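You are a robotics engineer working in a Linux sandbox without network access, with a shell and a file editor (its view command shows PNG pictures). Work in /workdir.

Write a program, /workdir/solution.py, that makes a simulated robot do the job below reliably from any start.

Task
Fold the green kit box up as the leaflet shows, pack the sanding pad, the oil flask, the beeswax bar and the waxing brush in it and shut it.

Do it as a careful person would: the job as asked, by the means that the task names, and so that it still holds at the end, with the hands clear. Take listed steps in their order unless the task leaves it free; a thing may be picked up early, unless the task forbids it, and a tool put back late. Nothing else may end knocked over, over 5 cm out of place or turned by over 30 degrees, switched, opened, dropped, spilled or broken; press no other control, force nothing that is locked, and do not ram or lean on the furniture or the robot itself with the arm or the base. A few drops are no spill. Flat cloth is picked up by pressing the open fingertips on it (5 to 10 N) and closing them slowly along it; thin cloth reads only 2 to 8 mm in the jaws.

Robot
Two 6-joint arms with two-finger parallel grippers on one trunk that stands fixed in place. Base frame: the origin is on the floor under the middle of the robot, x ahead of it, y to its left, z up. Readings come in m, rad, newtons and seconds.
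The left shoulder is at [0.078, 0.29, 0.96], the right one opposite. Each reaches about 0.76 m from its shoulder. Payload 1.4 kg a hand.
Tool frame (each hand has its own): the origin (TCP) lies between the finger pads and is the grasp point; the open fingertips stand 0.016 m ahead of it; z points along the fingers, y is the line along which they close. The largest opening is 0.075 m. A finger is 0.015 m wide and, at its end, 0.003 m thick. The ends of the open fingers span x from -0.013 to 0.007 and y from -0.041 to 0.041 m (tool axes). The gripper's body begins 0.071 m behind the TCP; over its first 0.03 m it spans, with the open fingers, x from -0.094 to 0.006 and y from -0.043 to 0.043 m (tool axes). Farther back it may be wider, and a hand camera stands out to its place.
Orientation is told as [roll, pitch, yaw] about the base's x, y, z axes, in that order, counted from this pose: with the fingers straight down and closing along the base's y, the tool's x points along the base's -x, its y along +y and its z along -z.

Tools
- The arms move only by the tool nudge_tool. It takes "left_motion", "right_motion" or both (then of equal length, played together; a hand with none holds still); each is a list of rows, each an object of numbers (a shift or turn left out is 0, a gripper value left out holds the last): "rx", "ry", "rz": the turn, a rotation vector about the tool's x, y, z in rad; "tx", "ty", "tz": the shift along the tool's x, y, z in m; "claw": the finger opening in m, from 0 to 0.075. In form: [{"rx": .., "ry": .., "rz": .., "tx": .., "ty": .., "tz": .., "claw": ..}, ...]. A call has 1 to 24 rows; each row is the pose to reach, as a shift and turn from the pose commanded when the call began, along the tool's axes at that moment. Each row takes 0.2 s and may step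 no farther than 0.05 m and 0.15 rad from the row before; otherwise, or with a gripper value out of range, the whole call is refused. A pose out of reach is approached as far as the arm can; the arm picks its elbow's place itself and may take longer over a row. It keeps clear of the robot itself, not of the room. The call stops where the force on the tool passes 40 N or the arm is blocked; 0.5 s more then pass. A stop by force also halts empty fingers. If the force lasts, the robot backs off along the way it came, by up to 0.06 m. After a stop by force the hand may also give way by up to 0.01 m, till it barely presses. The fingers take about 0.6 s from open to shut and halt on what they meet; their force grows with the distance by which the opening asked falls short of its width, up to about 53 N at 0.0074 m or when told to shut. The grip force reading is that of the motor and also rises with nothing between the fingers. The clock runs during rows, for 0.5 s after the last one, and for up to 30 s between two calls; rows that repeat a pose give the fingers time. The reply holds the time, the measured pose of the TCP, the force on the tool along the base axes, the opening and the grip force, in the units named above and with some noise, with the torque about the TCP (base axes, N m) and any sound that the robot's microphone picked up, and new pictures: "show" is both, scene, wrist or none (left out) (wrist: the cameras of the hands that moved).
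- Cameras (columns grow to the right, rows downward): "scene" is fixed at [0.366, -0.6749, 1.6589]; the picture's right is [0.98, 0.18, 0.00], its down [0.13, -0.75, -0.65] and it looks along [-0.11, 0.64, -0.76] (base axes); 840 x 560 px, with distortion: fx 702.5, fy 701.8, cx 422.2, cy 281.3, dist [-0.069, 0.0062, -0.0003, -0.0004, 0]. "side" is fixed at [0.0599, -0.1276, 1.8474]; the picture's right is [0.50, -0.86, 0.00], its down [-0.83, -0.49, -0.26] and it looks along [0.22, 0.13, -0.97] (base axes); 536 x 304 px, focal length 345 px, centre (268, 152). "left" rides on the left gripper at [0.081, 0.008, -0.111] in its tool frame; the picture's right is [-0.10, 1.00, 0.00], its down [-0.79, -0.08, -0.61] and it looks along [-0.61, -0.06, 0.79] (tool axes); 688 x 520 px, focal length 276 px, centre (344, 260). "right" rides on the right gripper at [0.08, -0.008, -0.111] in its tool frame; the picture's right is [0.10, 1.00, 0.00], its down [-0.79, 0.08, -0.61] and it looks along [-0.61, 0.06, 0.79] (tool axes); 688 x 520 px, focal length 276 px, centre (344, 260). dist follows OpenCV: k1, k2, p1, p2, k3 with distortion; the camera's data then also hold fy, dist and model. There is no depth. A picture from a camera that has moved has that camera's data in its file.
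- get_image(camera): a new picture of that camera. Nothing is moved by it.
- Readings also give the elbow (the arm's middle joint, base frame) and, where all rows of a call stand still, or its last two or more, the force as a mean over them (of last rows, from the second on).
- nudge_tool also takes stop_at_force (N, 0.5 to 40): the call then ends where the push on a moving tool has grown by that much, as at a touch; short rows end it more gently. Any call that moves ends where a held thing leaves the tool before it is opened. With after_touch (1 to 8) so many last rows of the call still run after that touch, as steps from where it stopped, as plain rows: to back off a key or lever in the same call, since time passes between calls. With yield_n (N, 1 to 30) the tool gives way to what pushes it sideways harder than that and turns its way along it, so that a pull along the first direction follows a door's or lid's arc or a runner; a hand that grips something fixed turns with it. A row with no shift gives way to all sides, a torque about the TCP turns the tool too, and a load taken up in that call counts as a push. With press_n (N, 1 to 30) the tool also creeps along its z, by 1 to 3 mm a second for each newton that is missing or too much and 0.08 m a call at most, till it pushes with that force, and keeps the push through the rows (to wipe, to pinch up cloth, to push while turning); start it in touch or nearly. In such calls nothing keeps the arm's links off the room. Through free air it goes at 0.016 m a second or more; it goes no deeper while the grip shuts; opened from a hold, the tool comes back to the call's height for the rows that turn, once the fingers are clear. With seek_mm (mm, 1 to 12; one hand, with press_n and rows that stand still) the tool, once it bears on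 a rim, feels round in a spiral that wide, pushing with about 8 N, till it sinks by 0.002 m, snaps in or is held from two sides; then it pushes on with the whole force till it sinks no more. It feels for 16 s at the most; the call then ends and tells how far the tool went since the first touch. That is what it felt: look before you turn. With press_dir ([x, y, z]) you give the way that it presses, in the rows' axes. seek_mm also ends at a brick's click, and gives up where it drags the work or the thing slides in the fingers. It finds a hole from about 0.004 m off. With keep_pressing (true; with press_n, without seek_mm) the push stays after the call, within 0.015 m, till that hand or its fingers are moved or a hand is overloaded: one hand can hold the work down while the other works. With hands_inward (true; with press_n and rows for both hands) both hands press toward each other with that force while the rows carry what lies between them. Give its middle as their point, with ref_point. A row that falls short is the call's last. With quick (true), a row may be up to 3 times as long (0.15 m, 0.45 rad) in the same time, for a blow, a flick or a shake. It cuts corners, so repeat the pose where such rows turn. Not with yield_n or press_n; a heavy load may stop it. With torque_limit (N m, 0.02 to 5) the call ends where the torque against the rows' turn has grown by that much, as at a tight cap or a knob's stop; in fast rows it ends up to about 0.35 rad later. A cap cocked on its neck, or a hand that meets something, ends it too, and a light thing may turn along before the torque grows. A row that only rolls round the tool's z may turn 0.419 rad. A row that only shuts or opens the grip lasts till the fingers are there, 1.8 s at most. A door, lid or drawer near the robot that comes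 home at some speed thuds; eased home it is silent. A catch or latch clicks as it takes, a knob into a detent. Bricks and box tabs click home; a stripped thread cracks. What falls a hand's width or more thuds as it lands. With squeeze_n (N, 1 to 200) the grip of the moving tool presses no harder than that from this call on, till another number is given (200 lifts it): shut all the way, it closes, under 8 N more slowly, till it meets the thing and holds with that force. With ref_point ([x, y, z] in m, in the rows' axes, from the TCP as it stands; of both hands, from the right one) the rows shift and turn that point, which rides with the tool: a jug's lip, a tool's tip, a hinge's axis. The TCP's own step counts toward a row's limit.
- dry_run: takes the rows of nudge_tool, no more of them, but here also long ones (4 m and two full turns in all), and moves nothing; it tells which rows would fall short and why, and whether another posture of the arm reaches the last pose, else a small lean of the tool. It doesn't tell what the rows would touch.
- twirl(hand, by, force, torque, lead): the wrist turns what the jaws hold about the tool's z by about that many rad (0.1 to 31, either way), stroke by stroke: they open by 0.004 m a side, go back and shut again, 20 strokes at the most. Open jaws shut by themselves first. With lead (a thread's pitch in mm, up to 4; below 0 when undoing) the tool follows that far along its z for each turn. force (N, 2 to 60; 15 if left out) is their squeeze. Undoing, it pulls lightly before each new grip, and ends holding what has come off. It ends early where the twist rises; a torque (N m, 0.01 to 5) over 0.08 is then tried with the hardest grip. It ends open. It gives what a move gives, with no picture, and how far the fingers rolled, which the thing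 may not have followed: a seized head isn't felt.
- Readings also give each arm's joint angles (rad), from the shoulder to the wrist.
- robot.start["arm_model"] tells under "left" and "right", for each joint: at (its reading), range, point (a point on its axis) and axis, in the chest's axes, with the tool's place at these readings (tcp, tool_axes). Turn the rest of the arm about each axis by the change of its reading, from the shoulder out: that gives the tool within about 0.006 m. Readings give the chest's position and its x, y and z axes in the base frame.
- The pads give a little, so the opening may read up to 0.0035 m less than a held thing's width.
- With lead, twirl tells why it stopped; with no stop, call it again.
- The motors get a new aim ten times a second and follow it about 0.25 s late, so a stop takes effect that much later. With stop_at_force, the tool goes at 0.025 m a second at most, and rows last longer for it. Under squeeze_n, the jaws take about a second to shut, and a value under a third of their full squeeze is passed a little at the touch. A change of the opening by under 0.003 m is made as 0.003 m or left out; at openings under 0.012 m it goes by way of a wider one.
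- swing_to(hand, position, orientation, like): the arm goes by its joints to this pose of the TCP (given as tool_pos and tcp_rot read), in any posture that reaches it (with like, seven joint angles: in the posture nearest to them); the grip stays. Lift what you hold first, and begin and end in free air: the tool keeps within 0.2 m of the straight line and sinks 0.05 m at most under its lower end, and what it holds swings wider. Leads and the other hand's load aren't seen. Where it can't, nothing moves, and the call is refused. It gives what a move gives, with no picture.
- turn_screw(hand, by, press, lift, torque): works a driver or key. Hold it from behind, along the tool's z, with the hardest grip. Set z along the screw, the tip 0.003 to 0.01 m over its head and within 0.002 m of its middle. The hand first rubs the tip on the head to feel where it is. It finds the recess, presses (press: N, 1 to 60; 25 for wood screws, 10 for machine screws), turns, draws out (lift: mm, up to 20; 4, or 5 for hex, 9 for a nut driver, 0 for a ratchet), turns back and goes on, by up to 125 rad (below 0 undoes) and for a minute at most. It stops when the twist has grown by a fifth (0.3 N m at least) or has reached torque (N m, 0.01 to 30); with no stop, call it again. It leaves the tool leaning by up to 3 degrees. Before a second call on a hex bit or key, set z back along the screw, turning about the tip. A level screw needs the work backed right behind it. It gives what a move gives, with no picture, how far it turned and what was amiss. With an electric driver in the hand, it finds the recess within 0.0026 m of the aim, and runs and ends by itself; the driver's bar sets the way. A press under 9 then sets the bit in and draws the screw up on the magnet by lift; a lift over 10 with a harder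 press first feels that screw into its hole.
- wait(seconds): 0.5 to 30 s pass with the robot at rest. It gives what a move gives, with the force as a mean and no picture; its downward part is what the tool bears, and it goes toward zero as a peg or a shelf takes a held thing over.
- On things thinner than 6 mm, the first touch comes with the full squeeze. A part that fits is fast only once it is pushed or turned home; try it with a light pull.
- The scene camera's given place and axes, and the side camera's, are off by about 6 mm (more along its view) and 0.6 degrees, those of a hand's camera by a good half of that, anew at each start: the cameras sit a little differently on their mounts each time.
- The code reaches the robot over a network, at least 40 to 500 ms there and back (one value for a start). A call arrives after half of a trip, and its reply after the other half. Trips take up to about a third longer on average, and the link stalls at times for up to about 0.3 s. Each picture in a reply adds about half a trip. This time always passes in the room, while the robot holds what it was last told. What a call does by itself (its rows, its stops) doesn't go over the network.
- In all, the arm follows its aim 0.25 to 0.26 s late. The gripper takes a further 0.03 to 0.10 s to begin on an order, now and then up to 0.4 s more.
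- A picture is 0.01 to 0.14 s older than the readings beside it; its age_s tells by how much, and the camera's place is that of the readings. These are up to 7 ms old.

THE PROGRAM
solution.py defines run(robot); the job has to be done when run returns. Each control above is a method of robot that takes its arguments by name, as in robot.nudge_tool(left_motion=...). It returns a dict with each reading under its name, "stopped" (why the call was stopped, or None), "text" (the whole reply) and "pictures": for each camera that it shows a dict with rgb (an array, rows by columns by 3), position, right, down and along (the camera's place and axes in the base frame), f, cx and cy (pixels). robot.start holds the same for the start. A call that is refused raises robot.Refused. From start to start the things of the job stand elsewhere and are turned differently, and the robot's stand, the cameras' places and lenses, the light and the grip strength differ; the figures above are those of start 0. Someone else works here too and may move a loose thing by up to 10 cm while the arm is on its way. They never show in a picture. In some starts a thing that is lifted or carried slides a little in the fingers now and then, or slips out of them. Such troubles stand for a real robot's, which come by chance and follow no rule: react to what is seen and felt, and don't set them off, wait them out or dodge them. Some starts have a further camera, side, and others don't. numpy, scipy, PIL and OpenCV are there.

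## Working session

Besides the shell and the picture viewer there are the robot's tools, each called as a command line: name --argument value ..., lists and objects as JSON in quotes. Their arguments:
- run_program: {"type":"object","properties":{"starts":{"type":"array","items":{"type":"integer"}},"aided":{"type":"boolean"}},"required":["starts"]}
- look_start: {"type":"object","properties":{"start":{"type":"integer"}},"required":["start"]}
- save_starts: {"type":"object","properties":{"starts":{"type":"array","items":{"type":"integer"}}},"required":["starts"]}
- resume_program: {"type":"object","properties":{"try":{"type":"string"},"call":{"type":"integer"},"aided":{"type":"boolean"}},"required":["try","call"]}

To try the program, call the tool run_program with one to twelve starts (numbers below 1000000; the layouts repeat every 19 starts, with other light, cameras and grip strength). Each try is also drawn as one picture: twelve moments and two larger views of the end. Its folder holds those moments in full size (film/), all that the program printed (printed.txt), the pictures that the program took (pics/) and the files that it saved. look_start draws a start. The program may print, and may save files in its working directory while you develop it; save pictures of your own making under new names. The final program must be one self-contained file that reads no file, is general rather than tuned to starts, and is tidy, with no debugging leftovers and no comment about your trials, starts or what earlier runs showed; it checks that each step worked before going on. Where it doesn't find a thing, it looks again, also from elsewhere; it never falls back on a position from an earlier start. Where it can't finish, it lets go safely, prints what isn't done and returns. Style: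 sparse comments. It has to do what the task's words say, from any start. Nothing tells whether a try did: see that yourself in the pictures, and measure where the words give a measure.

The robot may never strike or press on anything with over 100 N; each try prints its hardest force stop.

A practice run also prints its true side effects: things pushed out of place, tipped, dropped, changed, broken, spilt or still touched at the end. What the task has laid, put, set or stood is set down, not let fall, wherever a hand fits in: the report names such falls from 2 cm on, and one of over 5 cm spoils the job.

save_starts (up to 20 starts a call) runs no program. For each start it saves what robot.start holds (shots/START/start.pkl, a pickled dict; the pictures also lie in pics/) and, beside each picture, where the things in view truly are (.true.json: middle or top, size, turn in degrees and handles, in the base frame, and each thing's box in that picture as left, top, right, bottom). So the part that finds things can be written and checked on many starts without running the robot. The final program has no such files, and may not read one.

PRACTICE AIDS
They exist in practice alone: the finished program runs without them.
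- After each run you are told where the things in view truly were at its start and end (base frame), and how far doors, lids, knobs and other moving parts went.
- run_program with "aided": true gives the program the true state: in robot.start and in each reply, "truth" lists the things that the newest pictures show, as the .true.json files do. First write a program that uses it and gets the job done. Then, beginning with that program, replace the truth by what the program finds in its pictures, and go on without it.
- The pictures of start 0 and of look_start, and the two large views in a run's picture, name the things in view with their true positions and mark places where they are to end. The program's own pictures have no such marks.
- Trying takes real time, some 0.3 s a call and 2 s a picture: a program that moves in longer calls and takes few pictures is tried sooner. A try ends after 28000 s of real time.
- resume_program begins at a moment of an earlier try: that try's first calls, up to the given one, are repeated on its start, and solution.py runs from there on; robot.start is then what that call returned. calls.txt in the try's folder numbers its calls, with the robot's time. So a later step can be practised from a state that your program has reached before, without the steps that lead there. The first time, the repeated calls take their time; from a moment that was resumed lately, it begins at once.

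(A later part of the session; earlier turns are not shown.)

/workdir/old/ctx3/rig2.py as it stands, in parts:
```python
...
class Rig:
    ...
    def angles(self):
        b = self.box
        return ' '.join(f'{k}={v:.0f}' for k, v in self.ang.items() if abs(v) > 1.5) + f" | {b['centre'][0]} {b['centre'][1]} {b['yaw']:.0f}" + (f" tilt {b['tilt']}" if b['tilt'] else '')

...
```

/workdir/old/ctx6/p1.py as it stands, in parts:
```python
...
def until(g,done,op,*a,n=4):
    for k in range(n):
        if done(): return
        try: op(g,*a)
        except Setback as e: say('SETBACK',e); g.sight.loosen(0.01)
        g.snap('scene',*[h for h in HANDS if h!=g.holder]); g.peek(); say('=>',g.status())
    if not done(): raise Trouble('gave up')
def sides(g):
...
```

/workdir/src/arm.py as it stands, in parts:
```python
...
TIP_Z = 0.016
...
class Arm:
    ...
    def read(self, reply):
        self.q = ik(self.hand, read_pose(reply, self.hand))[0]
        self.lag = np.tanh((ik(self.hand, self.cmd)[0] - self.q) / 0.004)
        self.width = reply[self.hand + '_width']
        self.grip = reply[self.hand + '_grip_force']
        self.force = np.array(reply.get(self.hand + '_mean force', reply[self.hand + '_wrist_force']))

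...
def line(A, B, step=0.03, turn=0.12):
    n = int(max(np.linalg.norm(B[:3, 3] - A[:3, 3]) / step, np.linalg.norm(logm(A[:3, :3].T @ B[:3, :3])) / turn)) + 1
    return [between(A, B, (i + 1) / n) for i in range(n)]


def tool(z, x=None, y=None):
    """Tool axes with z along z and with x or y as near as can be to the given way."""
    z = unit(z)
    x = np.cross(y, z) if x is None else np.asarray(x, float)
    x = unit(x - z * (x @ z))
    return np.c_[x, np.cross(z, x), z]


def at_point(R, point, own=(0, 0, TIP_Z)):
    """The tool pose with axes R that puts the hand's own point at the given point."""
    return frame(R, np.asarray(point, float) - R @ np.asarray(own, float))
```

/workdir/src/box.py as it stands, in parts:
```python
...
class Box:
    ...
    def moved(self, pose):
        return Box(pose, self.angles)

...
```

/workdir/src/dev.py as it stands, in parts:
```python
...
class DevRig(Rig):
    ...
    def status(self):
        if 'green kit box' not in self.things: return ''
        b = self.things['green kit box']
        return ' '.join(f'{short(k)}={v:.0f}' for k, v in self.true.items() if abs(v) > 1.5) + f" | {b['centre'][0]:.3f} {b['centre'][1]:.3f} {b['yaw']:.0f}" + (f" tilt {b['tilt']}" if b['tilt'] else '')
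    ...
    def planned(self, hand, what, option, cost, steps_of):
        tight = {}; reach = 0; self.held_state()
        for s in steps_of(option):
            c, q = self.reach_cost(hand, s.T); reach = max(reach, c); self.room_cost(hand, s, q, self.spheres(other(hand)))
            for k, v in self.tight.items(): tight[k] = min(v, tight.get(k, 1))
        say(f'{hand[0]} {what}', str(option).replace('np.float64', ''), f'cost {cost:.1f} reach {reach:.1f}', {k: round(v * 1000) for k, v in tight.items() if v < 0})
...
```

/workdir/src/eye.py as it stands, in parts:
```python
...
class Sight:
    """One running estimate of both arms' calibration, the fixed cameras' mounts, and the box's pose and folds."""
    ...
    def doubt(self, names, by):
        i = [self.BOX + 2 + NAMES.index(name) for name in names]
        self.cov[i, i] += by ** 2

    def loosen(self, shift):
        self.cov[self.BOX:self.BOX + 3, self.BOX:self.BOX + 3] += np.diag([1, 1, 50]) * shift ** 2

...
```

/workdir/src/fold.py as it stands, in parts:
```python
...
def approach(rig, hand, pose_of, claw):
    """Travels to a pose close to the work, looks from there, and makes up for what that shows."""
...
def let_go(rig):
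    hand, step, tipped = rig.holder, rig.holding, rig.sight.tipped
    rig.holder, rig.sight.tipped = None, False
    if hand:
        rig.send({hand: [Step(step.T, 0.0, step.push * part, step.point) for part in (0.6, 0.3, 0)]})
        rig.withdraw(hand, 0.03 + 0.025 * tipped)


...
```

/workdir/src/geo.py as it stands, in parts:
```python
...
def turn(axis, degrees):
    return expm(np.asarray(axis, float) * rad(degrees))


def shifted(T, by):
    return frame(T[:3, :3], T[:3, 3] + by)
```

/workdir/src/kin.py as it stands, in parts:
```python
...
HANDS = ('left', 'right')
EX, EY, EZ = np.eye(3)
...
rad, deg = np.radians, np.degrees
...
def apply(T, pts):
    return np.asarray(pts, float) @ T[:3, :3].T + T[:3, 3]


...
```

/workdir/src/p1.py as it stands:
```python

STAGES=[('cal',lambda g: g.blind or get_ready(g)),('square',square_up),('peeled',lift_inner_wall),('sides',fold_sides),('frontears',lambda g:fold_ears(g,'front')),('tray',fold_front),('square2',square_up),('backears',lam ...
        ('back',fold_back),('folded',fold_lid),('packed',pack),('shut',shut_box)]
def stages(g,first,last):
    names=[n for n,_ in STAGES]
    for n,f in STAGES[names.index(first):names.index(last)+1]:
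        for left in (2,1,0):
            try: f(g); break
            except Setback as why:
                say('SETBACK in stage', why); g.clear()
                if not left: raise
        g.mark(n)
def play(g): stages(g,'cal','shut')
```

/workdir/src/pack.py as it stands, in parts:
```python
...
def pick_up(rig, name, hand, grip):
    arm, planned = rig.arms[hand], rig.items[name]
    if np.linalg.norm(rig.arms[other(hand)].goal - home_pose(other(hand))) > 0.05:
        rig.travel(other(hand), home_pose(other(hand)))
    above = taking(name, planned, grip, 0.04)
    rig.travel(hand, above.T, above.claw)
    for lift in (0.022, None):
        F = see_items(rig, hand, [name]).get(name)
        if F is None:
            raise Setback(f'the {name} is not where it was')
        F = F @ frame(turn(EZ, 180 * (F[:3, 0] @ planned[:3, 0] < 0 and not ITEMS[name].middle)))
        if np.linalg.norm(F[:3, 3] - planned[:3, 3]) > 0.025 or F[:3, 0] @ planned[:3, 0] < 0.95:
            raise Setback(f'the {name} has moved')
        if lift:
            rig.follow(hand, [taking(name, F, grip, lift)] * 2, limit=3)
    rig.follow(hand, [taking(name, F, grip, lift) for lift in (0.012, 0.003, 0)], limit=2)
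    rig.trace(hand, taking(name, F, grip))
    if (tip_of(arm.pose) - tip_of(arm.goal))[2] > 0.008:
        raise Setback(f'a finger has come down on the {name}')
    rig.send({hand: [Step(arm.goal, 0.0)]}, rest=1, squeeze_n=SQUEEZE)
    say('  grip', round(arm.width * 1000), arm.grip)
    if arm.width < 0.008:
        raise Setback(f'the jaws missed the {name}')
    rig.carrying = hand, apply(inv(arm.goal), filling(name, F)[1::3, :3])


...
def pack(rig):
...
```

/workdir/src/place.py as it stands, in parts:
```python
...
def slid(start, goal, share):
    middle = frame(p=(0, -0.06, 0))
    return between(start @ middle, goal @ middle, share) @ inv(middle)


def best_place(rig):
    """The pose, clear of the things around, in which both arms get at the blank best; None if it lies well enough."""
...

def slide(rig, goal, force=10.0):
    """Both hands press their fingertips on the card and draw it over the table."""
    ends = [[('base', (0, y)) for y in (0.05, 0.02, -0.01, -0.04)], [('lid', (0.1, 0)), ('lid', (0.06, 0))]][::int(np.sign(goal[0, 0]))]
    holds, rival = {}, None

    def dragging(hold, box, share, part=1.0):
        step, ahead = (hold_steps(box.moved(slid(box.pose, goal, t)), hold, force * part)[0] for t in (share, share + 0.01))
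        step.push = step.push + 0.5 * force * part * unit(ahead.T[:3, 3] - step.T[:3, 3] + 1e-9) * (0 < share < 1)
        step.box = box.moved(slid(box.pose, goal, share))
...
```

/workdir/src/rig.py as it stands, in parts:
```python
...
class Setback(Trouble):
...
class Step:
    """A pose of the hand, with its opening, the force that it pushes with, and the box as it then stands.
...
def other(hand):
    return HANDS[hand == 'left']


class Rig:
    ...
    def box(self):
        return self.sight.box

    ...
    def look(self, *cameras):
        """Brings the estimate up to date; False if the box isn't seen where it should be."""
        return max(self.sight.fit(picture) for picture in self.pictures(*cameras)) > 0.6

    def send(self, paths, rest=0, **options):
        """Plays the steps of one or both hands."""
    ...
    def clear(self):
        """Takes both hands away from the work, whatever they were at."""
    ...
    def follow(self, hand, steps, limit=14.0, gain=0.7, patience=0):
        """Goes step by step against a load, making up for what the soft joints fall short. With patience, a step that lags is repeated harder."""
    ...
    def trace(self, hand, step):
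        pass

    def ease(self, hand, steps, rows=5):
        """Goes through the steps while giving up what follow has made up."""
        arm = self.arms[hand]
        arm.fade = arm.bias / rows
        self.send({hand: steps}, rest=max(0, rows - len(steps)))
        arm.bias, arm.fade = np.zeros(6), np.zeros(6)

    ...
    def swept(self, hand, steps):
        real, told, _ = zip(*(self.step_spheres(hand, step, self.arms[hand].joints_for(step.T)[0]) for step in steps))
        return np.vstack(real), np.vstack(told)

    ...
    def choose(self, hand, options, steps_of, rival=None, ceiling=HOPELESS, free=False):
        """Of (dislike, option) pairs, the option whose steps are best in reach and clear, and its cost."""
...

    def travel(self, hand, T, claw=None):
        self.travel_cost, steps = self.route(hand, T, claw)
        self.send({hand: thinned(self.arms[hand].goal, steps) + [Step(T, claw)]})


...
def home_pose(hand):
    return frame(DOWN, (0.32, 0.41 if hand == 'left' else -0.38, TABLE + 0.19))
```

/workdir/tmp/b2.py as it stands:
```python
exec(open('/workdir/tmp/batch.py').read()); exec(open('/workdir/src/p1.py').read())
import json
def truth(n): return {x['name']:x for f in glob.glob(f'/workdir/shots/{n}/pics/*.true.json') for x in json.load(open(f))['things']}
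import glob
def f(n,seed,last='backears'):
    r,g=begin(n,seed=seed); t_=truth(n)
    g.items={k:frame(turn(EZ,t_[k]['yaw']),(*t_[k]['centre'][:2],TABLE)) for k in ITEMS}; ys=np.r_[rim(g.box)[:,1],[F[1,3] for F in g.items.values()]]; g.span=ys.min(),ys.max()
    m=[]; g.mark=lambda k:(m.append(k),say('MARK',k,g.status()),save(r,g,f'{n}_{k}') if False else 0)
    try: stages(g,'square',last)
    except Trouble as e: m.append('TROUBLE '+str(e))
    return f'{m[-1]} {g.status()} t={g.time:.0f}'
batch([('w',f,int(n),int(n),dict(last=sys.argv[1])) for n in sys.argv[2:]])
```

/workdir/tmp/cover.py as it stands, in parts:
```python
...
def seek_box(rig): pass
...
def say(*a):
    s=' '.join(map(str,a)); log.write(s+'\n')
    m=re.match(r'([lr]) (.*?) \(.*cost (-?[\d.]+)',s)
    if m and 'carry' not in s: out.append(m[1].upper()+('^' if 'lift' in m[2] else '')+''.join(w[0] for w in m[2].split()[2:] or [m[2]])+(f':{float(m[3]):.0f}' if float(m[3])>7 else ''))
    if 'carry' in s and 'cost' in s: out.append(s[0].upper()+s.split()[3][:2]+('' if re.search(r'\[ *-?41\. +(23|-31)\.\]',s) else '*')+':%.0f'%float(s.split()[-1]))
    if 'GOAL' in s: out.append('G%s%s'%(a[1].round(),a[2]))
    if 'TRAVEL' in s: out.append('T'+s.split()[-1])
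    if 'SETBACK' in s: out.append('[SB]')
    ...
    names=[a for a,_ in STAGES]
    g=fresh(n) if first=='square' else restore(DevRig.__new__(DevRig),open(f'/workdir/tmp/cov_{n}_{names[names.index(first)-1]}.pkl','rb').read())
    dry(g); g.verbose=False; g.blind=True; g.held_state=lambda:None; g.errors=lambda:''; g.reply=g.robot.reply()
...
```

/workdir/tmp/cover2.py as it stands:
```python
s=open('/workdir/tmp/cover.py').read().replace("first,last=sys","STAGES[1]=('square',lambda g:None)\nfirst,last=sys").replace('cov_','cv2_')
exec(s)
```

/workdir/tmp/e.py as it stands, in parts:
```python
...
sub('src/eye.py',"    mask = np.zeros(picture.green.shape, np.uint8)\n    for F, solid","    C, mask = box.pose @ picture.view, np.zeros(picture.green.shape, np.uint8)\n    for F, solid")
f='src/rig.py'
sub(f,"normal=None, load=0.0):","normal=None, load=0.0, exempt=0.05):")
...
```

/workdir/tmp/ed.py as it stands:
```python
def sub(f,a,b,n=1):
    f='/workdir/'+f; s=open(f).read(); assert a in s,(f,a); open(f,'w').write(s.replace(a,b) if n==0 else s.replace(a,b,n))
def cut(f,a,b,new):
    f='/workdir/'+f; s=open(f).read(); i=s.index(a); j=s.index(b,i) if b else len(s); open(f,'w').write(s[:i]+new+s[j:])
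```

run_program --starts '[1,7,9,11,16]' --aided true

```text
start 1: the program ran to its end; ended at 113 s after 70 calls; force stops 1, the hardest at 40 N; side effects: none; picture: runs/043_start1/film.png
truly, at the start (base frame, m): green kit box middle [0.389, 0.067, 0.741], turned -161.0 degrees; sanding pad middle [0.278, -0.318, 0.749], turned -23.0 degrees; green kit box inside top [0.389, 0.065, 0.743], turned -161.0 degrees; oil flask middle [0.539, -0.292, 0.749], turned -16.0 degrees; beeswax bar middle [0.702, -0.311, 0.749], turned 175.0 degrees; waxing brush middle [0.277, -0.243, 0.749], turned -13.0 degrees; green kit box right side middle [0.277, 0.029, 0.741], turned to -0.0 degrees (shut 90.0, open 0.0); green kit box right back ear middle [0.309, -0.066, 0.741], turned to 0.0 degrees (shut 90.0, open 0.0); green kit box right front ear middle [0.245, 0.124, 0.741], turned to -0.0 degrees (shut 90.0, open 0.0); green kit box back wall middle [0.421, -0.029, 0.741], turned to -0.0 degrees (shut 90.0, open 0.0); green kit box right lid wing middle [0.351, -0.156, 0.741], turned to 0.0 degrees (shut 90.0, open 0.0); green kit box front wall middle [0.356, 0.162, 0.741], turned to -0.0 degrees (shut 90.0, open 0.0); green kit box wall top middle [0.347, 0.191, 0.741], turned to -0.0 degrees (shut 90.0, open 0.0); green kit box inner wall middle [0.337, 0.219, 0.741], turned to -0.0 degrees (shut 90.0, open 0.0); green kit box lid flap middle [0.48, -0.205, 0.741], turned to 0.0 degrees (shut 90.0, open 0.0); green kit box lid middle [0.451, -0.119, 0.741], turned to 0.0 degrees (shut 90.0, open 0.0)
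truly, at the end (base frame, m): green kit box middle [0.404, 0.077, 0.742], turned -173.0 degrees; sanding pad middle [0.278, -0.318, 0.749], turned -23.0 degrees; green kit box inside top [0.404, 0.076, 0.743], turned -173.0 degrees; oil flask middle [0.539, -0.292, 0.749], turned -16.0 degrees; beeswax bar middle [0.702, -0.311, 0.749], turned 175.0 degrees; waxing brush middle [0.277, -0.243, 0.749], turned -13.0 degrees; green kit box lid middle [0.426, -0.118, 0.742], turned to -0.0 degrees (shut 90.0, open 0.0); green kit box front wall middle [0.392, 0.177, 0.742], turned to 0.0 degrees (shut 90.0, open 0.0); green kit box lid flap middle [0.436, -0.208, 0.742], turned to 0.2 degrees (shut 90.0, open 0.0); green kit box wall top middle [0.389, 0.207, 0.742], turned to 0.0 degrees (shut 90.0, open 0.0); green kit box right lid wing middle [0.32, -0.133, 0.742], turned to 0.3 degrees (shut 90.0, open 0.0); green kit box inner wall middle [0.385, 0.236, 0.742], turned to 0.0 degrees (shut 90.0, open 0.0); green kit box left front ear middle [0.509, 0.19, 0.742], turned to 0.1 degrees (shut 90.0, open 0.0); green kit box left side middle [0.521, 0.091, 0.742], turned to 0.2 degrees (shut 90.0, open 0.0); green kit box left lid wing middle [0.533, -0.109, 0.742], turned to 0.4 degrees (shut 90.0, open 0.0); green kit box back wall middle [0.415, -0.023, 0.742], turned to 0.0 degrees (shut 90.0, open 0.0)
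truly, parts that move: green kit box right side turns from 90 (shut) to 0 (open) degrees: -0 at the start, -0 to -0 on the way, 0 at the end; green kit box right back ear turns from 90 (shut) to 0 (open) degrees: 0 at the start, 0 to 0 on the way, 0 at the end; green kit box right front ear turns from 90 (shut) to 0 (open) degrees: -0 at the start, -0 to 0.1 on the way, 0.1 at the end; green kit box back wall turns from 90 (shut) to 0 (open) degrees: -0 at the start, -0 to -0 on the way, 0 at the end; green kit box right lid wing turns from 90 (shut) to 0 (open) degrees: 0 at the start, 0 to 0.3 on the way, 0.3 at the end; green kit box front wall turns from 90 (shut) to 0 (open) degrees: -0 at the start, -0 to 0.1 on the way, 0 at the end; green kit box wall top turns from 90 (shut) to 0 (open) degrees: -0 at the start, -0 to -0 on the way, 0 at the end; green kit box inner wall turns from 90 (shut) to 0 (open) degrees: -0 at the start, -0 to -0 on the way, 0 at the end

start 7: the program ran to its end; ended at 116 s after 72 calls; force stops 0; side effects: none; picture: runs/043_start7/film.png
truly, at the start (base frame, m): green kit box middle [0.386, 0.179, 0.741], turned 151.0 degrees; sanding pad middle [0.377, -0.147, 0.749], turned 83.0 degrees; green kit box inside top [0.385, 0.178, 0.743], turned 151.0 degrees; oil flask middle [0.529, -0.164, 0.749], turned -71.0 degrees; beeswax bar middle [0.598, -0.224, 0.749], turned 81.0 degrees; waxing brush middle [0.298, -0.181, 0.749], turned 121.0 degrees; green kit box back wall middle [0.338, 0.091, 0.741], turned to -0.0 degrees (shut 90.0, open 0.0); green kit box right side middle [0.283, 0.236, 0.741], turned to 0.0 degrees (shut 90.0, open 0.0); green kit box front wall middle [0.435, 0.267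, 0.741], turned to -0.0 degrees (shut 90.0, open 0.0); green kit box right back ear middle [0.235, 0.149, 0.741], turned to 0.0 degrees (shut 90.0, open 0.0); green kit box left side middle [0.49, 0.122, 0.741], turned to -0.0 degrees (shut 90.0, open 0.0); green kit box wall top middle [0.449, 0.294, 0.741], turned to -0.0 degrees (shut 90.0, open 0.0); green kit box right front ear middle [0.331, 0.324, 0.741], turned to -0.0 degrees (shut 90.0, open 0.0); green kit box left back ear middle [0.441, 0.035, 0.741], turned to 0.0 degrees (shut 90.0, open 0.0); green kit box lid middle [0.291, 0.007, 0.741], turned to -0.0 degrees (shut 90.0, open 0.0); green kit box inner wall middle [0.464, 0.319, 0.741], turned to -0.0 degrees (shut 90.0, open 0.0)
truly, at the end (base frame, m): green kit box middle [0.387, 0.225, 0.742], turned 171.0 degrees; sanding pad middle [0.377, -0.147, 0.749], turned 83.0 degrees; green kit box inside top [0.387, 0.223, 0.743], turned 171.0 degrees; oil flask middle [0.529, -0.164, 0.749], turned -71.0 degrees; beeswax bar middle [0.598, -0.224, 0.749], turned 81.0 degrees; waxing brush middle [0.298, -0.181, 0.749], turned 121.0 degrees; green kit box lid middle [0.356, 0.031, 0.741], turned to 0.0 degrees (shut 90.0, open 0.0); green kit box front wall middle [0.403, 0.324, 0.742], turned to 0.0 degrees (shut 90.0, open 0.0); green kit box lid flap middle [0.342, -0.059, 0.742], turned to 0.2 degrees (shut 90.0, open 0.0); green kit box wall top middle [0.408, 0.354, 0.742], turned to 0.0 degrees (shut 90.0, open 0.0); green kit box inner wall middle [0.412, 0.383, 0.742], turned to -0.0 degrees (shut 90.0, open 0.0); green kit box left lid wing middle [0.461, 0.011, 0.742], turned to 0.3 degrees (shut 90.0, open 0.0); green kit box right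 front ear middle [0.286, 0.342, 0.742], turned to 0.1 degrees (shut 90.0, open 0.0); green kit box right side middle [0.27, 0.244, 0.742], turned to 0.2 degrees (shut 90.0, open 0.0); green kit box right lid wing middle [0.25, 0.045, 0.742], turned to 0.4 degrees (shut 90.0, open 0.0); green kit box back wall middle [0.371, 0.125, 0.742], turned to -0.0 degrees (shut 90.0, open 0.0)
truly, parts that move: green kit box back wall turns from 90 (shut) to 0 (open) degrees: -0 at the start, -0 to -0 on the way, -0 at the end; green kit box right side turns from 90 (shut) to 0 (open) degrees: 0 at the start, 0 to 0.2 on the way, 0.2 at the end; green kit box front wall turns from 90 (shut) to 0 (open) degrees: -0 at the start, -0 to -0 on the way, 0 at the end; green kit box right back ear turns from 90 (shut) to 0 (open) degrees: 0 at the start, 0 to 0 on the way, 0 at the end; green kit box left side turns from 90 (shut) to 0 (open) degrees: -0 at the start, -0 to 0.1 on the way, 0.1 at the end; green kit box wall top turns from 90 (shut) to 0 (open) degrees: -0 at the start, -0 to -0 on the way, 0 at the end; green kit box right front ear turns from 90 (shut) to 0 (open) degrees: -0 at the start, -0 to 0.1 on the way, 0.1 at the end; green kit box left back ear turns from 90 (shut) to 0 (open) degrees: 0 at the start, 0 to 0 on the way, 0 at the end

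start 9: the program ran to its end; ended at 100 s after 49 calls; force stops 0; side effects: none; picture: runs/043_start9/film.png
truly, at the start (base frame, m): green kit box middle [0.392, 0.052, 0.741], turned -176.0 degrees; sanding pad middle [0.306, -0.353, 0.749], turned 162.0 degrees; green kit box inside top [0.392, 0.051, 0.743], turned -176.0 degrees; oil flask middle [0.409, -0.303, 0.749], turned 18.0 degrees; beeswax bar middle [0.517, -0.34, 0.749], turned 102.0 degrees; waxing brush middle [0.247, -0.269, 0.749], turned -41.0 degrees; green kit box right side middle [0.274, 0.043, 0.741], turned to -0.0 degrees (shut 90.0, open 0.0); green kit box right back ear middle [0.282, -0.057, 0.741], turned to 0.0 degrees (shut 90.0, open 0.0); green kit box right front ear middle [0.267, 0.143, 0.741], turned to -0.0 degrees (shut 90.0, open 0.0); green kit box back wall middle [0.4, -0.048, 0.741], turned to -0.0 degrees (shut 90.0, open 0.0); green kit box right lid wing middle [0.301, -0.155, 0.741], turned to 0.0 degrees (shut 90.0, open 0.0); green kit box lid flap middle [0.414, -0.234, 0.741], turned to 0.0 degrees (shut 90.0, open 0.0); green kit box front wall middle [0.384, 0.153, 0.741], turned to -0.0 degrees (shut 90.0, open 0.0); green kit box lid middle [0.407, -0.143, 0.741], turned to 0.0 degrees (shut 90.0, open 0.0); green kit box wall top middle [0.382, 0.183, 0.741], turned to -0.0 degrees (shut 90.0, open 0.0); green kit box inner wall middle [0.38, 0.212, 0.741], turned to -0.0 degrees (shut 90.0, open 0.0)
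truly, at the end (base frame, m): green kit box middle [0.389, 0.056, 0.742], turned -177.0 degrees; sanding pad middle [0.306, -0.353, 0.749], turned 162.0 degrees; green kit box inside top [0.389, 0.055, 0.743], turned -177.0 degrees; oil flask middle [0.409, -0.303, 0.749], turned 18.0 degrees; beeswax bar middle [0.517, -0.34, 0.749], turned 102.0 degrees; waxing brush middle [0.247, -0.269, 0.749], turned -41.0 degrees; duster middle [0.327, 0.421, 0.759], its own corners [[0.302, 0.458, 0.741], [0.287, 0.369, 0.741], [0.358, 0.407, 0.741], [0.423, 0.457, 0.748]], 21% lying open; green kit box lid flap middle [0.405, -0.23, 0.742], turned to 0.2 degrees (shut 90.0, open 0.0); tray middle [0.53, 0.42, 0.754], turned -90.0 degrees; green kit box inner wall middle [0.38, 0.216, 0.742], turned to -0.0 degrees (shut 90.0, open 0.0); green kit box right lid wing middle [0.294, -0.149, 0.742], turned to 0.1 degrees (shut 90.0, open 0.0); green kit box wall top middle [0.382, 0.187, 0.742], turned to -0.0 degrees (shut 90.0, open 0.0); green kit box lid middle [0.4, -0.14, 0.742], turned to 0.0 degrees (shut 90.0, open 0.0); green kit box front wall middle [0.384, 0.157, 0.742], turned to 0.0 degrees (shut 90.0, open 0.0); green kit box right front ear middle [0.266, 0.15, 0.742], turned to 0.0 degrees (shut 90.0, open 0.0); green kit box left lid wing middle [0.507, -0.137, 0.742], turned to 0.2 degrees (shut 90.0, open 0.0)
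truly, parts that move: green kit box right side turns from 90 (shut) to 0 (open) degrees: -0 at the start, -0 to 0.1 on the way, 0.1 at the end; green kit box right back ear turns from 90 (shut) to 0 (open) degrees: 0 at the start, 0 to 0 on the way, 0 at the end; green kit box right front ear turns from 90 (shut) to 0 (open) degrees: -0 at the start, -0 to -0 on the way, 0 at the end; green kit box back wall turns from 90 (shut) to 0 (open) degrees: -0 at the start, -0 to -0 on the way, -0 at the end; green kit box right lid wing turns from 90 (shut) to 0 (open) degrees: 0 at the start, 0 to 0.1 on the way, 0.1 at the end; green kit box lid flap turns from 90 (shut) to 0 (open) degrees: 0 at the start, 0 to 0.2 on the way, 0.2 at the end; green kit box front wall turns from 90 (shut) to 0 (open) degrees: -0 at the start, -0 to -0 on the way, 0 at the end; green kit box lid turns from 90 (shut) to 0 (open) degrees: 0 at the start, 0 to 0 on the way, 0 at the end

start 11: the program ran to its end; ended at 121 s after 68 calls; force stops 0; side effects: none; picture: runs/043_start11/film.png
truly, at the start (base frame, m): green kit box middle [0.474, 0.137, 0.741], turned -172.0 degrees; sanding pad middle [0.452, -0.275, 0.749], turned -89.0 degrees; green kit box inside top [0.474, 0.135, 0.743], turned -172.0 degrees; oil flask middle [0.591, -0.242, 0.749], turned 171.0 degrees; beeswax bar middle [0.371, -0.284, 0.749], turned 18.0 degrees; waxing brush middle [0.362, -0.185, 0.749], turned -114.0 degrees; green kit box right side middle [0.357, 0.12, 0.741], turned to -0.0 degrees (shut 90.0, open 0.0); green kit box right back ear middle [0.371, 0.021, 0.741], turned to 0.0 degrees (shut 90.0, open 0.0); green kit box right lid wing middle [0.396, -0.076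, 0.741], turned to 0.0 degrees (shut 90.0, open 0.0); green kit box right front ear middle [0.343, 0.22, 0.741], turned to -0.0 degrees (shut 90.0, open 0.0); green kit box lid flap middle [0.514, -0.147, 0.741], turned to 0.0 degrees (shut 90.0, open 0.0); green kit box back wall middle [0.488, 0.037, 0.741], turned to -0.0 degrees (shut 90.0, open 0.0); green kit box lid middle [0.501, -0.057, 0.741], turned to 0.0 degrees (shut 90.0, open 0.0); green kit box front wall middle [0.46, 0.237, 0.741], turned to -0.0 degrees (shut 90.0, open 0.0); green kit box wall top middle [0.456, 0.266, 0.741], turned to -0.0 degrees (shut 90.0, open 0.0); green kit box inner wall middle [0.452, 0.295, 0.741], turned to -0.0 degrees (shut 90.0, open 0.0)
truly, at the end (base frame, m): green kit box middle [0.471, 0.137, 0.742], turned -172.0 degrees; sanding pad middle [0.452, -0.275, 0.749], turned -89.0 degrees; green kit box inside top [0.471, 0.135, 0.743], turned -172.0 degrees; oil flask middle [0.591, -0.242, 0.749], turned 171.0 degrees; beeswax bar middle [0.371, -0.284, 0.749], turned 18.0 degrees; waxing brush middle [0.362, -0.185, 0.749], turned -114.0 degrees; duster middle [0.427, 0.471, 0.759], its own corners [[0.402, 0.508, 0.741], [0.387, 0.419, 0.741], [0.458, 0.457, 0.741], [0.523, 0.507, 0.748]], 21% lying open; green kit box inner wall middle [0.45, 0.296, 0.742], turned to 0.0 degrees (shut 90.0, open 0.0); green kit box right front ear middle [0.341, 0.221, 0.742], turned to 0.0 degrees (shut 90.0, open 0.0); green kit box wall top middle [0.454, 0.266, 0.742], turned to 0.0 degrees (shut 90.0, open 0.0); green kit box front wall middle [0.457, 0.237, 0.741], turned to 0.0 degrees (shut 90.0, open 0.0); green kit box right side middle [0.354, 0.121, 0.742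], turned to 0.0 degrees (shut 90.0, open 0.0); green kit box left front ear middle [0.575, 0.251, 0.742], turned to 0.0 degrees (shut 90.0, open 0.0); green kit box lid flap middle [0.508, -0.148, 0.742], turned to 0.1 degrees (shut 90.0, open 0.0); tray middle [0.63, 0.47, 0.754], turned -90.0 degrees; green kit box right lid wing middle [0.391, -0.075, 0.742], turned to 0.1 degrees (shut 90.0, open 0.0)
truly, parts that move: green kit box right side turns from 90 (shut) to 0 (open) degrees: -0 at the start, -0 to -0 on the way, 0 at the end; green kit box right back ear turns from 90 (shut) to 0 (open) degrees: 0 at the start, 0 to 0 on the way, 0 at the end; green kit box right lid wing turns from 90 (shut) to 0 (open) degrees: 0 at the start, 0 to 0.1 on the way, 0.1 at the end; green kit box right front ear turns from 90 (shut) to 0 (open) degrees: -0 at the start, -0 to -0 on the way, 0 at the end; green kit box lid flap turns from 90 (shut) to 0 (open) degrees: 0 at the start, 0 to 0.1 on the way, 0.1 at the end; green kit box back wall turns from 90 (shut) to 0 (open) degrees: -0 at the start, -0 to -0 on the way, -0 at the end; green kit box lid turns from 90 (shut) to 0 (open) degrees: 0 at the start, 0 to 0 on the way, 0 at the end; green kit box front wall turns from 90 (shut) to 0 (open) degrees: -0 at the start, -0 to -0 on the way, 0 at the end

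start 16: the program ran to its end; ended at 83 s after 50 calls; force stops 0; side effects: none; picture: runs/043_start16/film.png
truly, at the start (base frame, m): green kit box middle [0.344, 0.096, 0.741], turned 163.0 degrees; sanding pad middle [0.392, -0.228, 0.749], turned 89.0 degrees; green kit box inside top [0.344, 0.095, 0.743], turned 163.0 degrees; oil flask middle [0.488, -0.267, 0.749], turned -106.0 degrees; beeswax bar middle [0.492, -0.154, 0.749], turned 177.0 degrees; waxing brush middle [0.274, -0.25, 0.749], turned -110.0 degrees; green kit box back wall middle [0.315, 0.0, 0.741], turned to -0.0 degrees (shut 90.0, open 0.0); green kit box right back ear middle [0.202, 0.035, 0.741], turned to 0.0 degrees (shut 90.0, open 0.0); green kit box lid flap middle [0.261, -0.178, 0.741], turned to 0.0 degrees (shut 90.0, open 0.0); green kit box lid middle [0.287, -0.091, 0.741], turned to -0.0 degrees (shut 90.0, open 0.0); green kit box right lid wing middle [0.184, -0.063, 0.741], turned to 0.0 degrees (shut 90.0, open 0.0); green kit box left lid wing middle [0.389, -0.126, 0.741], turned to 0.0 degrees (shut 90.0, open 0.0); green kit box right side middle [0.231, 0.131, 0.741], turned to -0.0 degrees (shut 90.0, open 0.0); green kit box left back ear middle [0.428, -0.034, 0.741], turned to 0.0 degrees (shut 90.0, open 0.0); green kit box left side middle [0.457, 0.062, 0.741], turned to -0.0 degrees (shut 90.0, open 0.0); green kit box front wall middle [0.374, 0.193, 0.741], turned to -0.0 degrees (shut 90.0, open 0.0)
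truly, at the end (base frame, m): green kit box middle [0.355, 0.111, 0.742], turned 165.0 degrees; sanding pad middle [0.392, -0.228, 0.749], turned 89.0 degrees; green kit box inside top [0.354, 0.109, 0.743], turned 165.0 degrees; oil flask middle [0.488, -0.267, 0.749], turned -106.0 degrees; beeswax bar middle [0.492, -0.154, 0.749], turned 177.0 degrees; waxing brush middle [0.274, -0.25, 0.749], turned -110.0 degrees; green kit box lid middle [0.303, -0.079, 0.742], turned to -0.0 degrees (shut 90.0, open 0.0); green kit box front wall middle [0.381, 0.208, 0.742], turned to 0.0 degrees (shut 90.0, open 0.0); green kit box lid flap middle [0.279, -0.166, 0.742], turned to 0.1 degrees (shut 90.0, open 0.0); green kit box wall top middle [0.389, 0.237, 0.742], turned to 0.0 degrees (shut 90.0, open 0.0); green kit box inner wall middle [0.397, 0.265, 0.742], turned to -0.0 degrees (shut 90.0, open 0.0); green kit box left lid wing middle [0.406, -0.11, 0.742], turned to 0.1 degrees (shut 90.0, open 0.0); green kit box right front ear middle [0.267, 0.238, 0.742], turned to 0.0 degrees (shut 90.0, open 0.0); green kit box right lid wing middle [0.199, -0.054, 0.742], turned to 0.0 degrees (shut 90.0, open 0.0); green kit box right side middle [0.241, 0.142, 0.742], turned to 0.2 degrees (shut 90.0, open 0.0); green kit box left front ear middle [0.495, 0.176, 0.742], turned to 0.0 degrees (shut 90.0, open 0.0)
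truly, parts that move: green kit box back wall turns from 90 (shut) to 0 (open) degrees: -0 at the start, -0 to -0 on the way, -0 at the end; green kit box right back ear turns from 90 (shut) to 0 (open) degrees: 0 at the start, 0 to 0 on the way, 0 at the end; green kit box lid flap turns from 90 (shut) to 0 (open) degrees: 0 at the start, 0 to 0.1 on the way, 0.1 at the end; green kit box lid turns from 90 (shut) to 0 (open) degrees: -0 at the start, -0 to -0 on the way, -0 at the end; green kit box right lid wing turns from 90 (shut) to 0 (open) degrees: 0 at the start, 0 to 0 on the way, 0 at the end; green kit box left lid wing turns from 90 (shut) to 0 (open) degrees: 0 at the start, 0 to 0.1 on the way, 0.1 at the end; green kit box right side turns from 90 (shut) to 0 (open) degrees: -0 at the start, -0 to 0.2 on the way, 0.2 at the end; green kit box left back ear turns from 90 (shut) to 0 (open) degrees: 0 at the start, 0 to 0 on the way, 0 at the end
```

```bash
cd /workdir; cat tmp/cov2.out | sort -n; for s in 11 1; do sed -n '/MARK cal/,$p' runs/043_start$s/log.txt | cut -c1-130 | head -28; done; sed -n '1,/MARK cal/p' runs/043_start7/log.txt | cut -c1-150; grep -h "see" runs/043_start*/log.txt
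```

```text
0 33s L^iw L^ls Lls R^rs Lrs:7 Lrfe Llfe Lfw
1 26s L^iw L^ls Lls L^rs Lrs Lrfe Llfe Lfw
2 26s L^iw L^ls Rls L^rs Lrs Lrfe Llfe Lfw
3 35s L^iw L^ls Lls:8 R^rs Rrs Lrfe Llfe Lfw
4 17s L^iw L^ls Lls L^rs Lrs Lrfe Llfe Lfw
5 24s L^iw L^ls Lls R^rs Rrs !! no way to fold the right front ear
6 43s L^iw R^ls Rls R^rs Rrs T22 Lrfe Llfe Lfw
7 16s L^iw L^ls Lls L^rs Lrs Lrfe Llfe Lfw
8 22s L^iw L^ls Lls L^rs Lrs Lrfe Llfe Lfw
9 8s L^iw L^ls Lls L^rs Lrs Lrfe Llfe Lfw
10 34s L^iw R^ls Rls L^rs Lrs Lrfe Llfe:18 Lfw
11 30s L^iw L^ls Lls:9 L^rs Lrs Lrfe Llfe Lfw
12 23s L^iw L^ls Lls L^rs Lrs Lrfe Llfe Lfw
13 30s L^iw L^ls Lls L^rs Lrs Lrfe Llfe Lfw
14 21s L^iw L^ls Lls R^rs Rrs Lrfe Llfe Lfw
15 32s L^iw R^ls Rls L^rs Lrs Lrfe Llfe:26 Lfw
16 16s L^iw L^ls Lls L^rs Lrs Lrfe Llfe Lfw
17 46s R^iw R^rs Rrs R^ls Lls Rlfe !! no way to fold the right front ear
18 37s L^iw L^ls Lls R^rs Rrs !! no way to fold the right front ear
MARK cal 28 t 58.8  | 0.474 0.137 -172
GOAL [440.  140.3] 8.0  | 0.474 0.137 -172
l slide it ('base', (0, 0.05), 185, 38, 180) cost 0.4 reach 0.0 {}
r slide it ('lid', (0.1, 0), -174, 38, 180) cost 0.4 reach 0.0 {}
  30 look left 0.83 [-0.2  0.4  0.1] pose [-4.9  3.1] -0.2 
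   31 l  err [-2.4  0.8 -2.7] load [0.3 0.1 0.6] w 0/-1 g 44  | 0.474 0.137 -172
  33 look right 0.78 [ 0.3 -0.1  0.6] pose [-6.5  3.2] 0.1 
   34 r  err [-2.8 -0.2 -1.4] load [ 0.5 -0.1 -0.8] w 0/-1 g 45  | 0.474 0.137 -172
   36 l  err [ 0.8  2.3 -4.5] load [-7.6  1.3 -6.2] w 0/0 g 44  | 0.473 0.137 -172
   36 r  err [-1.   1.3 -4.8] load [-7.2 -0.3 -7.1] w 0/0 g 45  | 0.473 0.137 -172
  STOPPED stopped in row 1 (left hand): the arm was blocked (hand on something outside); the commanded pose is now the measured on
  STOP call 37 left rows 1 q [-19.   33.  126.5 -15.2 -14.1 -22.1] last [-19.7  36.  130.6  -1.5 -10.4 -22.4]
  STOP call 37 right rows 1 q [ 30.9  41.8 108.2  -8.9  17.1  18. ] last [ 32.1  45.5 111.4   4.1  13.2  18.7]
SETBACK stopped in row 1 (left hand): the arm was blocked (hand on something outside); the commanded pose is now the measured one
  SWING left None
  SWING right None
  48 look scene left right 0.93 [ 0.1 -0.8 -0.2] [ 9.1 -1.   0.7] pose [-5.8  1.9] -0.6 
GOAL [440.  138.9] 8.0  | 0.470 0.137 -172
l slide it ('base', (0, 0.05), 144, 38, 180) cost 0.4 reach 0.0 {}
r slide it ('lid', (0.1, 0), -174, 38, 180) cost 0.4 reach 0.0 {}
  50 look left 0.89 [ 0.2 -0.3  0.1] pose [-6.   1.8] -0.8 
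   51 l  err [-3.4 -2.  -1.4] load [-1.   1.1  2.8] w 0/-1 g 44  | 0.470 0.137 -172
  53 look right 0.76 [-1.8 -0.8  0.3] pose [-6.1  2.9] -0.4 
   54 r  err [-0.5  0.1  0.8] load [ 1.7  0.2 -1.9] w 0/-1 g 45  | 0.470 0.137 -172
   56 l  err [-1.   1.  -4.6] load [-7.2  2.1 -5.4] w 0/0 g 45  | 0.470 0.137 -172
   56 r  err [-0.9  1.5 -5.2] load [-7.9 -0.7 -6.7] w 0/0 g 46  | 0.470 0.137 -172
  STOPPED stopped in row 1 (left hand): the arm was blocked (hand on something outside); the commanded pose is now the measured on
  STOP call 57 left rows 1 q [-10.9  33.  126.7 -15.5  16.6  17.4] last [-11.6  36.7 131.   -1.8  15.6  16.5]
MARK cal 34 t 66.1  | 0.389 0.067 -161
GOAL [415.   85.9] 0.0  | 0.389 0.067 -161
l slide it ('base', (0, 0.05), 150, 38, 180) cost 0.0 reach 0.0 {}
r slide it ('lid', (0.1, 0), -179, 38, 180) cost 0.3 reach 0.0 {}
  36 look left 0.89 [-0.3  0.5 -0.3] pose [0.6 3.3] -0.4 
   37 l  err [-4.4  0.6 -2.3] load [-0.   1.1  1.5] w 0/-1 g 45  | 0.389 0.067 -161
  39 look right 0.87 [-1.6 -0.9 -0.2] pose [0.7 4.1] -0.0 
   40 r  err [-2.3  0.8 -2.2] load [ 0.3 -0.2 -0.4] w 0/-1 g 42  | 0.389 0.067 -161
  STOPPED stopped in row 2 (left hand): the force on the tool passed its limit at 40 N (the readings are from after the stop); the
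  STOP call 42 left rows 2 q [-28.7  25.2 141.1 -23.2   3.8  -0.2] last [-26.2  28.3 140.2 -20.8  -0.8   2.3]
  STOP call 42 right rows 2 q [ 25.   35.3 121.7 -11.5  17.1  23.4] last [ 25.9  38.1 125.5   0.1  14.   23.8]
SETBACK stopped in row 2 (left hand): the force on the tool passed its limit at 40 N (the readings are from after the stop); the c
  SWING left None
  SWING right None
  53 look scene left right 0.96 [-4.7  0.4 -0.2] [ 3.9 -2.  -0.5] pose [-0.1  4.3] 0.2 
GOAL [415.   86.3] 0.0  | 0.390 0.067 -162
l slide it ('base', (0, 0.05), 150, 38, 180) cost 0.0 reach 0.0 {}
r slide it ('lid', (0.1, 0), -179, 38, 180) cost 0.3 reach 0.0 {}
  55 look left 0.89 [-0.7 -0.1  0.1] pose [0.4 4.6] 0.1 
   56 l  err [-4.4  2.  -3.9] load [-0.1  1.   1.9] w 0/-1 g 0  | 0.390 0.067 -162
  58 look right 0.90 [-0.1 -0.  -0.1] pose [0.2 4.4] 0.3 
   59 r  err [-2.4  2.2 -1.6] load [ 1.  -0.5 -1.1] w 0/-1 g 42  | 0.390 0.067 -162
   61 l  err [ 0.8  3.8 -2.4] load [ 3.7  1.1 -8.2] w 0/0 g 2  | 0.394 0.069 -164
   61 r  err [-2.6  1.3 -3.8] load [-6.4  1.  -7.7] w 0/0 g 43  | 0.394 0.069 -164
   62 l  err [-3.5  3.9 -2.7] load [  5.5  -0.4 -12.3] w 0/0 g 0  | 0.396 0.070 -165
   62 r  err [-0.7 -0.3 -5. ] load [-8.   1.9 -8.1] w 0/0 g 42  | 0.396 0.070 -165
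   63 l  err [ 0.1  4.4 -2.6] load [  5.5  -1.1 -10.7] w 0/0 g 0  | 0.399 0.073 -168
   63 r  err [ 0.1 -0.9 -5.2] load [-8.6  2.3 -8.1] w 0/0 g 42  | 0.399 0.073 -168
  4 look scene side 0.98 pose [-2.5  3.7] 0.0 
  6 look left 0.93 [2.4 2.  1.8] pose [-4.9  2.6] 0.1 
  8 look left 0.92 [-0.4 -1.4 -3.1] pose [-7.7  5.7] 0.2 
  10 look left 0.90 [1.6 0.5 0.5] pose [-9.9  3.1] 0.3 
  12 look left 0.87 [-1.   2.2 -1. ] pose [-12.    2.2] 0.3 
  14 look left 0.99 [ 0.7 -0.   0.4] pose [-13.3   2.1] 0.4 
  17 look right 0.89 [-11.4  -6.3   0.1] pose [-11.1   3.1] 0.4 
  19 look right 0.83 [-0.3  0.9  1.5] pose [-10.8   3.3] 0.4 
  21 look right 0.83 [-0.1  1.5 -0.9] pose [-11.6   4.1] 0.4 
  24 look right 0.90 [ 0.4  1.1 -0.6] pose [-12.   4.] 0.4 
  26 look right 0.86 [ 0.2 -0.7  0.8] pose [-12.2   4.2] 0.4 
  28 see r pad [-1.  2.] 1 flask [-15.  -1.] 181 bar [1. 1.] -4
  34 see r brush [ 2. -1.] -1
MARK cal 35 t 67.0  | 0.386 0.179 151
  27 see r pad [ 4. -1.] -1 flask [2. 3.] 0 brush [ 3. -1.] 1
  33 see r bar [-2. -4.] 1
  27 see r pad [1. 2.] 1 flask [-15.   1.] 177 bar [ 2. -1.] -1 brush [ 0. -0.] 1
  27 see r pad [-1.  1.] -1 flask [ 2. -1.] 1 bar [0. 1.] -1
  33 see r brush [-0. -1.] -0
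  28 see r pad [-1.  2.] 1 flask [-15.  -1.] 181 bar [1. 1.] -4
  34 see r brush [ 2. -1.] -1
  27 see r pad [3. 0.] -2 flask [-3.  1.] -0 bar [-1.  3.] 2 brush [-2. -3.] -0
```

```bash
cd /workdir; python3 - <<'E'
import sys; sys.path.insert(0,'tmp')
from ed import *
cut('src/place.py','def slide(',None,'''def slide(rig, goal):
    """Takes a standing wall between the jaws and draws the box over the table by it."""
    def held(option, share, claw=0.0, lift=0.0):
        name, along, lean, flip = option
        now = rig.box.moved(slid(rig.box.pose, goal, share))
        F = now.frames[name]
        R = tool(F[:3, :3] @ turn(EZ, lean) @ -EX, y=flip * F[:3, 2])
        return Step(shifted(at_point(R, apply(F, (0.028, along, 0.0035 * (name == 'front wall'))), (0.002, 0, TIP_Z)), lift * EZ), claw, box=now)

    walls = [name for name in ('front wall', 'left side', 'right side') if rig.box.angles[name] > 65]
    options = [((along / 0.04) ** 2 + (lean / 22) ** 2 + rig.tries * rig.dice.random(), (name, along, lean, flip))
               for name, along, lean, flip in product(walls, (0, 0.035, -0.035), (0, 15, -15, 28, -28), (1, -1))]
    plans = {hand: rig.choose(hand, options, lambda o: [held(o, share, 0.032, lift) for share in (0, 1) for lift in (0, 0.03)],
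                              rig.swept(other(hand), [Step(home_pose(other(hand)))])) for hand in HANDS}
    hand = rig.worker = min(HANDS, key=lambda hand: plans[hand][1])
    option = plans[hand][0]
    if option is None:
        raise Setback('no way to shift the box')
    rig.planned(hand, 'slide it', option, plans[hand][1], lambda o: [held(o, t) for t in (0, 1)])
    rig.park(other(hand))
    approach(rig, hand, lambda: held(option, 0, lift=0.04).T, 0.032)
    rig.follow(hand, [held(option, 0, 0.032, lift) for lift in (0.015, 0)], limit=2)
    rig.send({hand: [held(option, 0)]}, rest=1, squeeze_n=200)
    count = len(line(held(option, 0).T, held(option, 1).T, 0.008, 0.03))
    rig.send({hand: [held(option, share, lift=0.004) for share in np.linspace(0, 1, count + 1)]})
    rig.follow(hand, [held(option, 1)], limit=2)
    rig.trace(hand, held(option, 1))
    rig.ease(hand, [held(option, 1, 0.032, lift) for lift in (0, 0, 0, 0.012, 0.03, 0.055)], rows=6)
    rig.sight.x[Sight.BOX:Sight.BOX + 3] = goal[0, 3], goal[1, 3], np.arctan2(goal[1, 0], goal[0, 0])


def square_up(rig):
    for rig.tries in range(2):
        goal = best_place(rig)
        if goal is None:
            return
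        say('GOAL', goal[:2, 3] * 1000, deg(np.arctan2(goal[1, 0], goal[0, 0])).round(), rig.status())
        let_go(rig)
        try:
            slide(rig, goal)
        except Setback as why:
            say('SETBACK', why)
            rig.clear()
        rig.sight.loosen(0.01)
        rig.sight.doubt(['left side', 'right side'] * (rig.box.angles['front wall'] < 65), 3)
        if not rig.look('scene', rig.worker):
            seek_box(rig)
''')
sub('src/rig.py','''    def travel(self, hand, T, claw=None):''','''    def park(self, hand):
        if np.linalg.norm(self.arms[hand].goal - home_pose(hand)) > 0.05:
            self.travel(hand, home_pose(hand))

    def travel(self, hand, T, claw=None):''')
sub('src/pack.py','''    if np.linalg.norm(rig.arms[other(hand)].goal - home_pose(other(hand))) > 0.05:
        rig.travel(other(hand), home_pose(other(hand)))
''','''    rig.park(other(hand))
''')
sub('src/p1.py',"('square',square_up),('peeled',lift_inner_wall),('sides',fold_sides),","('peeled',lift_inner_wall),('sides',fold_sides),('square',square_up),")
sub('tmp/cover.py',"first=='square'","first=='peeled'",0)
sub('tmp/b2.py',"stages(g,'square',last)","stages(g,'peeled',last)")
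E
sed -i 's/rig.sight.doubt(\[.left side., .right side.\] \* (rig.box.angles\[.front wall.\] < 65), 3)//' src/place.py; python3 - <<'E'
s=open('/workdir/src/place.py').read().replace("loosen(0.01)\n        \n","loosen(0.01)\n"); open('/workdir/src/place.py','w').write(s)
E
./mk.sh p1; export OMP_NUM_THREADS=1 OPENBLAS_NUM_THREADS=1; time timeout 570 python3 tmp/b2.py square2 1 7;  grep -A6 "GOAL" tmp/b_w_1.txt tmp/b_w_7.txt -h| cut -c1-150; tmp/cov.sh peeled-backears 5 17 18 10 15 16
```

```text
w n1 s1 square2 fw=88 wt=82 iw=81 ls=89 lfe=90 rs=89 rfe=90 | 0.404 0.141 180 t=340
w n7 s7 square2 fw=88 wt=80 iw=80 ls=89 lfe=90 rs=89 rfe=90 | 0.342 0.200 168 t=352
GOAL [402.5  73.4] 4.0 wt=13 ls=83 rs=80 | 0.380 0.073 199
l slide it ('right side', 0, 0, 1) cost 0.0 reach 0.0 {'arm': -72}
   136 l  err [ 0.1 -0.   0. ] load [-0.  0. -0.] w 32/-1 g 0 wt=13 ls=83 rs=76 | 0.380 0.073 199
   137 l  err [-0.2  1.2 -1.4] load [-0.2 -0.1  0.5] w 32/32 g 0 wt=13 ls=83 rs=76 | 0.380 0.073 199
   138 l  err [-0.  -0.1  0.3] load [-0.1 -0.1  0.2] w 32/32 g 0 wt=13 ls=83 rs=76 | 0.380 0.073 199
   141 l  err [ 0.1  0.2 -1.4] load [-0.6  0.3  2.6] w -0/0 g 53 wt=10 ls=75 rs=80 | 0.401 0.074 184
   141 l  err [ 0.1  0.2 -1.4] load [-0.6  0.3  2.6] w -0/0 g 53 wt=10 ls=75 rs=80 | 0.401 0.074 184
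--
GOAL [402.5 138.9] 0.0 fw=88 wt=82 iw=81 ls=89 lfe=90 rs=89 rfe=90 | 0.401 0.076 184
l slide it ('front wall', 0, 0, -1) cost 0.0 reach 0.0 {}
   250 l  err [ 1.6 -0.8  1.3] load [-0.3  0.1 -0.3] w 32/-1 g 0 fw=88 wt=82 iw=81 ls=89 lfe=90 rs=89 rfe=90 | 0.401 0.076 184
   251 l  err [-2.8  1.2 -3.1] load [0.2 0.  0.9] w 32/32 g 0 fw=88 wt=82 iw=81 ls=89 lfe=90 rs=89 rfe=90 | 0.401 0.076 184
   252 l  err [ 0.1 -0.1  0.5] load [0.1 0.  0.4] w 32/32 g 0 fw=88 wt=82 iw=81 ls=89 lfe=90 rs=89 rfe=90 | 0.401 0.076 184
   255 l  err [4.1 0.4 1.6] load [-0.5 -0.1 -0.1] w 8/0 g 53 fw=89 wt=92 iw=88 ls=90 lfe=90 rs=90 rfe=90 | 0.404 0.139 180 tilt 1
   255 l  err [4.1 0.4 1.6] load [-0.5 -0.1 -0.1] w 8/0 g 53 fw=89 wt=92 iw=88 ls=90 lfe=90 rs=90 rfe=90 | 0.404 0.139 180 tilt 1
--
GOAL [340.  195.2] -13.0 wt=12 iw=4 ls=82 rs=81 | 0.387 0.180 151
l slide it ('left side', 0, 0, 1) cost 0.0 reach 0.0 {'arm': -62}
   172 l  err [0.2 0.1 0.4] load [-0.  -0.  -0.1] w 32/-1 g 0 wt=12 iw=4 ls=82 rs=81 | 0.387 0.180 151
   173 l  err [-2.1 -0.4 -3.2] load [0.1 0.1 0.8] w 32/32 g 0 wt=12 iw=4 ls=82 rs=81 | 0.387 0.180 151
   174 l  err [0.6 0.2 0.9] load [0.1 0.  0.4] w 32/32 g 0 wt=12 iw=4 ls=82 rs=81 | 0.387 0.180 151
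   177 l  err [1.7 3.  0.9] load [-0.4 -0.5  0.5] w -1/0 g 52 fw=2 wt=9 iw=3 bw=-2 ls=83 rs=72 | 0.344 0.199 168 tilt 3
   177 l  err [1.7 3.  0.9] load [-0.4 -0.5  0.5] w -1/0 g 52 fw=2 wt=9 iw=3 bw=-2 ls=83 rs=72 | 0.344 0.199 168 tilt 3
5 23s L^iw L^ls Lls R^rs Rrs G[403. 155.]4.0 Ls Lrfe Llfe Lfw Lrbe Llbe
10 22s L^iw R^ls Rls L^rs Lrs G[390. 124.]0.0 Ls Lrfe Llfe Lfw Lrbe Llbe
15 20s L^iw R^ls Rls L^rs Lrs G[403.  85.]0.0 Ls Lrfe Llfe Lfw G[403. 130.]0.0 Ls Lrbe Llbe
16 19s L^iw L^ls Lls L^rs Lrs G[353. 111.]-13.0 Ls Lrfe Llfe Lfw G[365. 201.]-4.0 Ls Lrbe Llbe
17 58s R^iw R^rs Rrs R^ls Lls G[428.  30.]176.0 Ls Rlfe Rrfe Rfw G[428. -45.]180.0 Ls Rlbe Lrbe
18 36s L^iw L^ls Lls R^rs Rrs G[378. 150.]0.0 Ls Lrfe Llfe Lfw Lrbe Llbe
real	1m54.298s
user	3m22.400s
sys	0m0.271s
```

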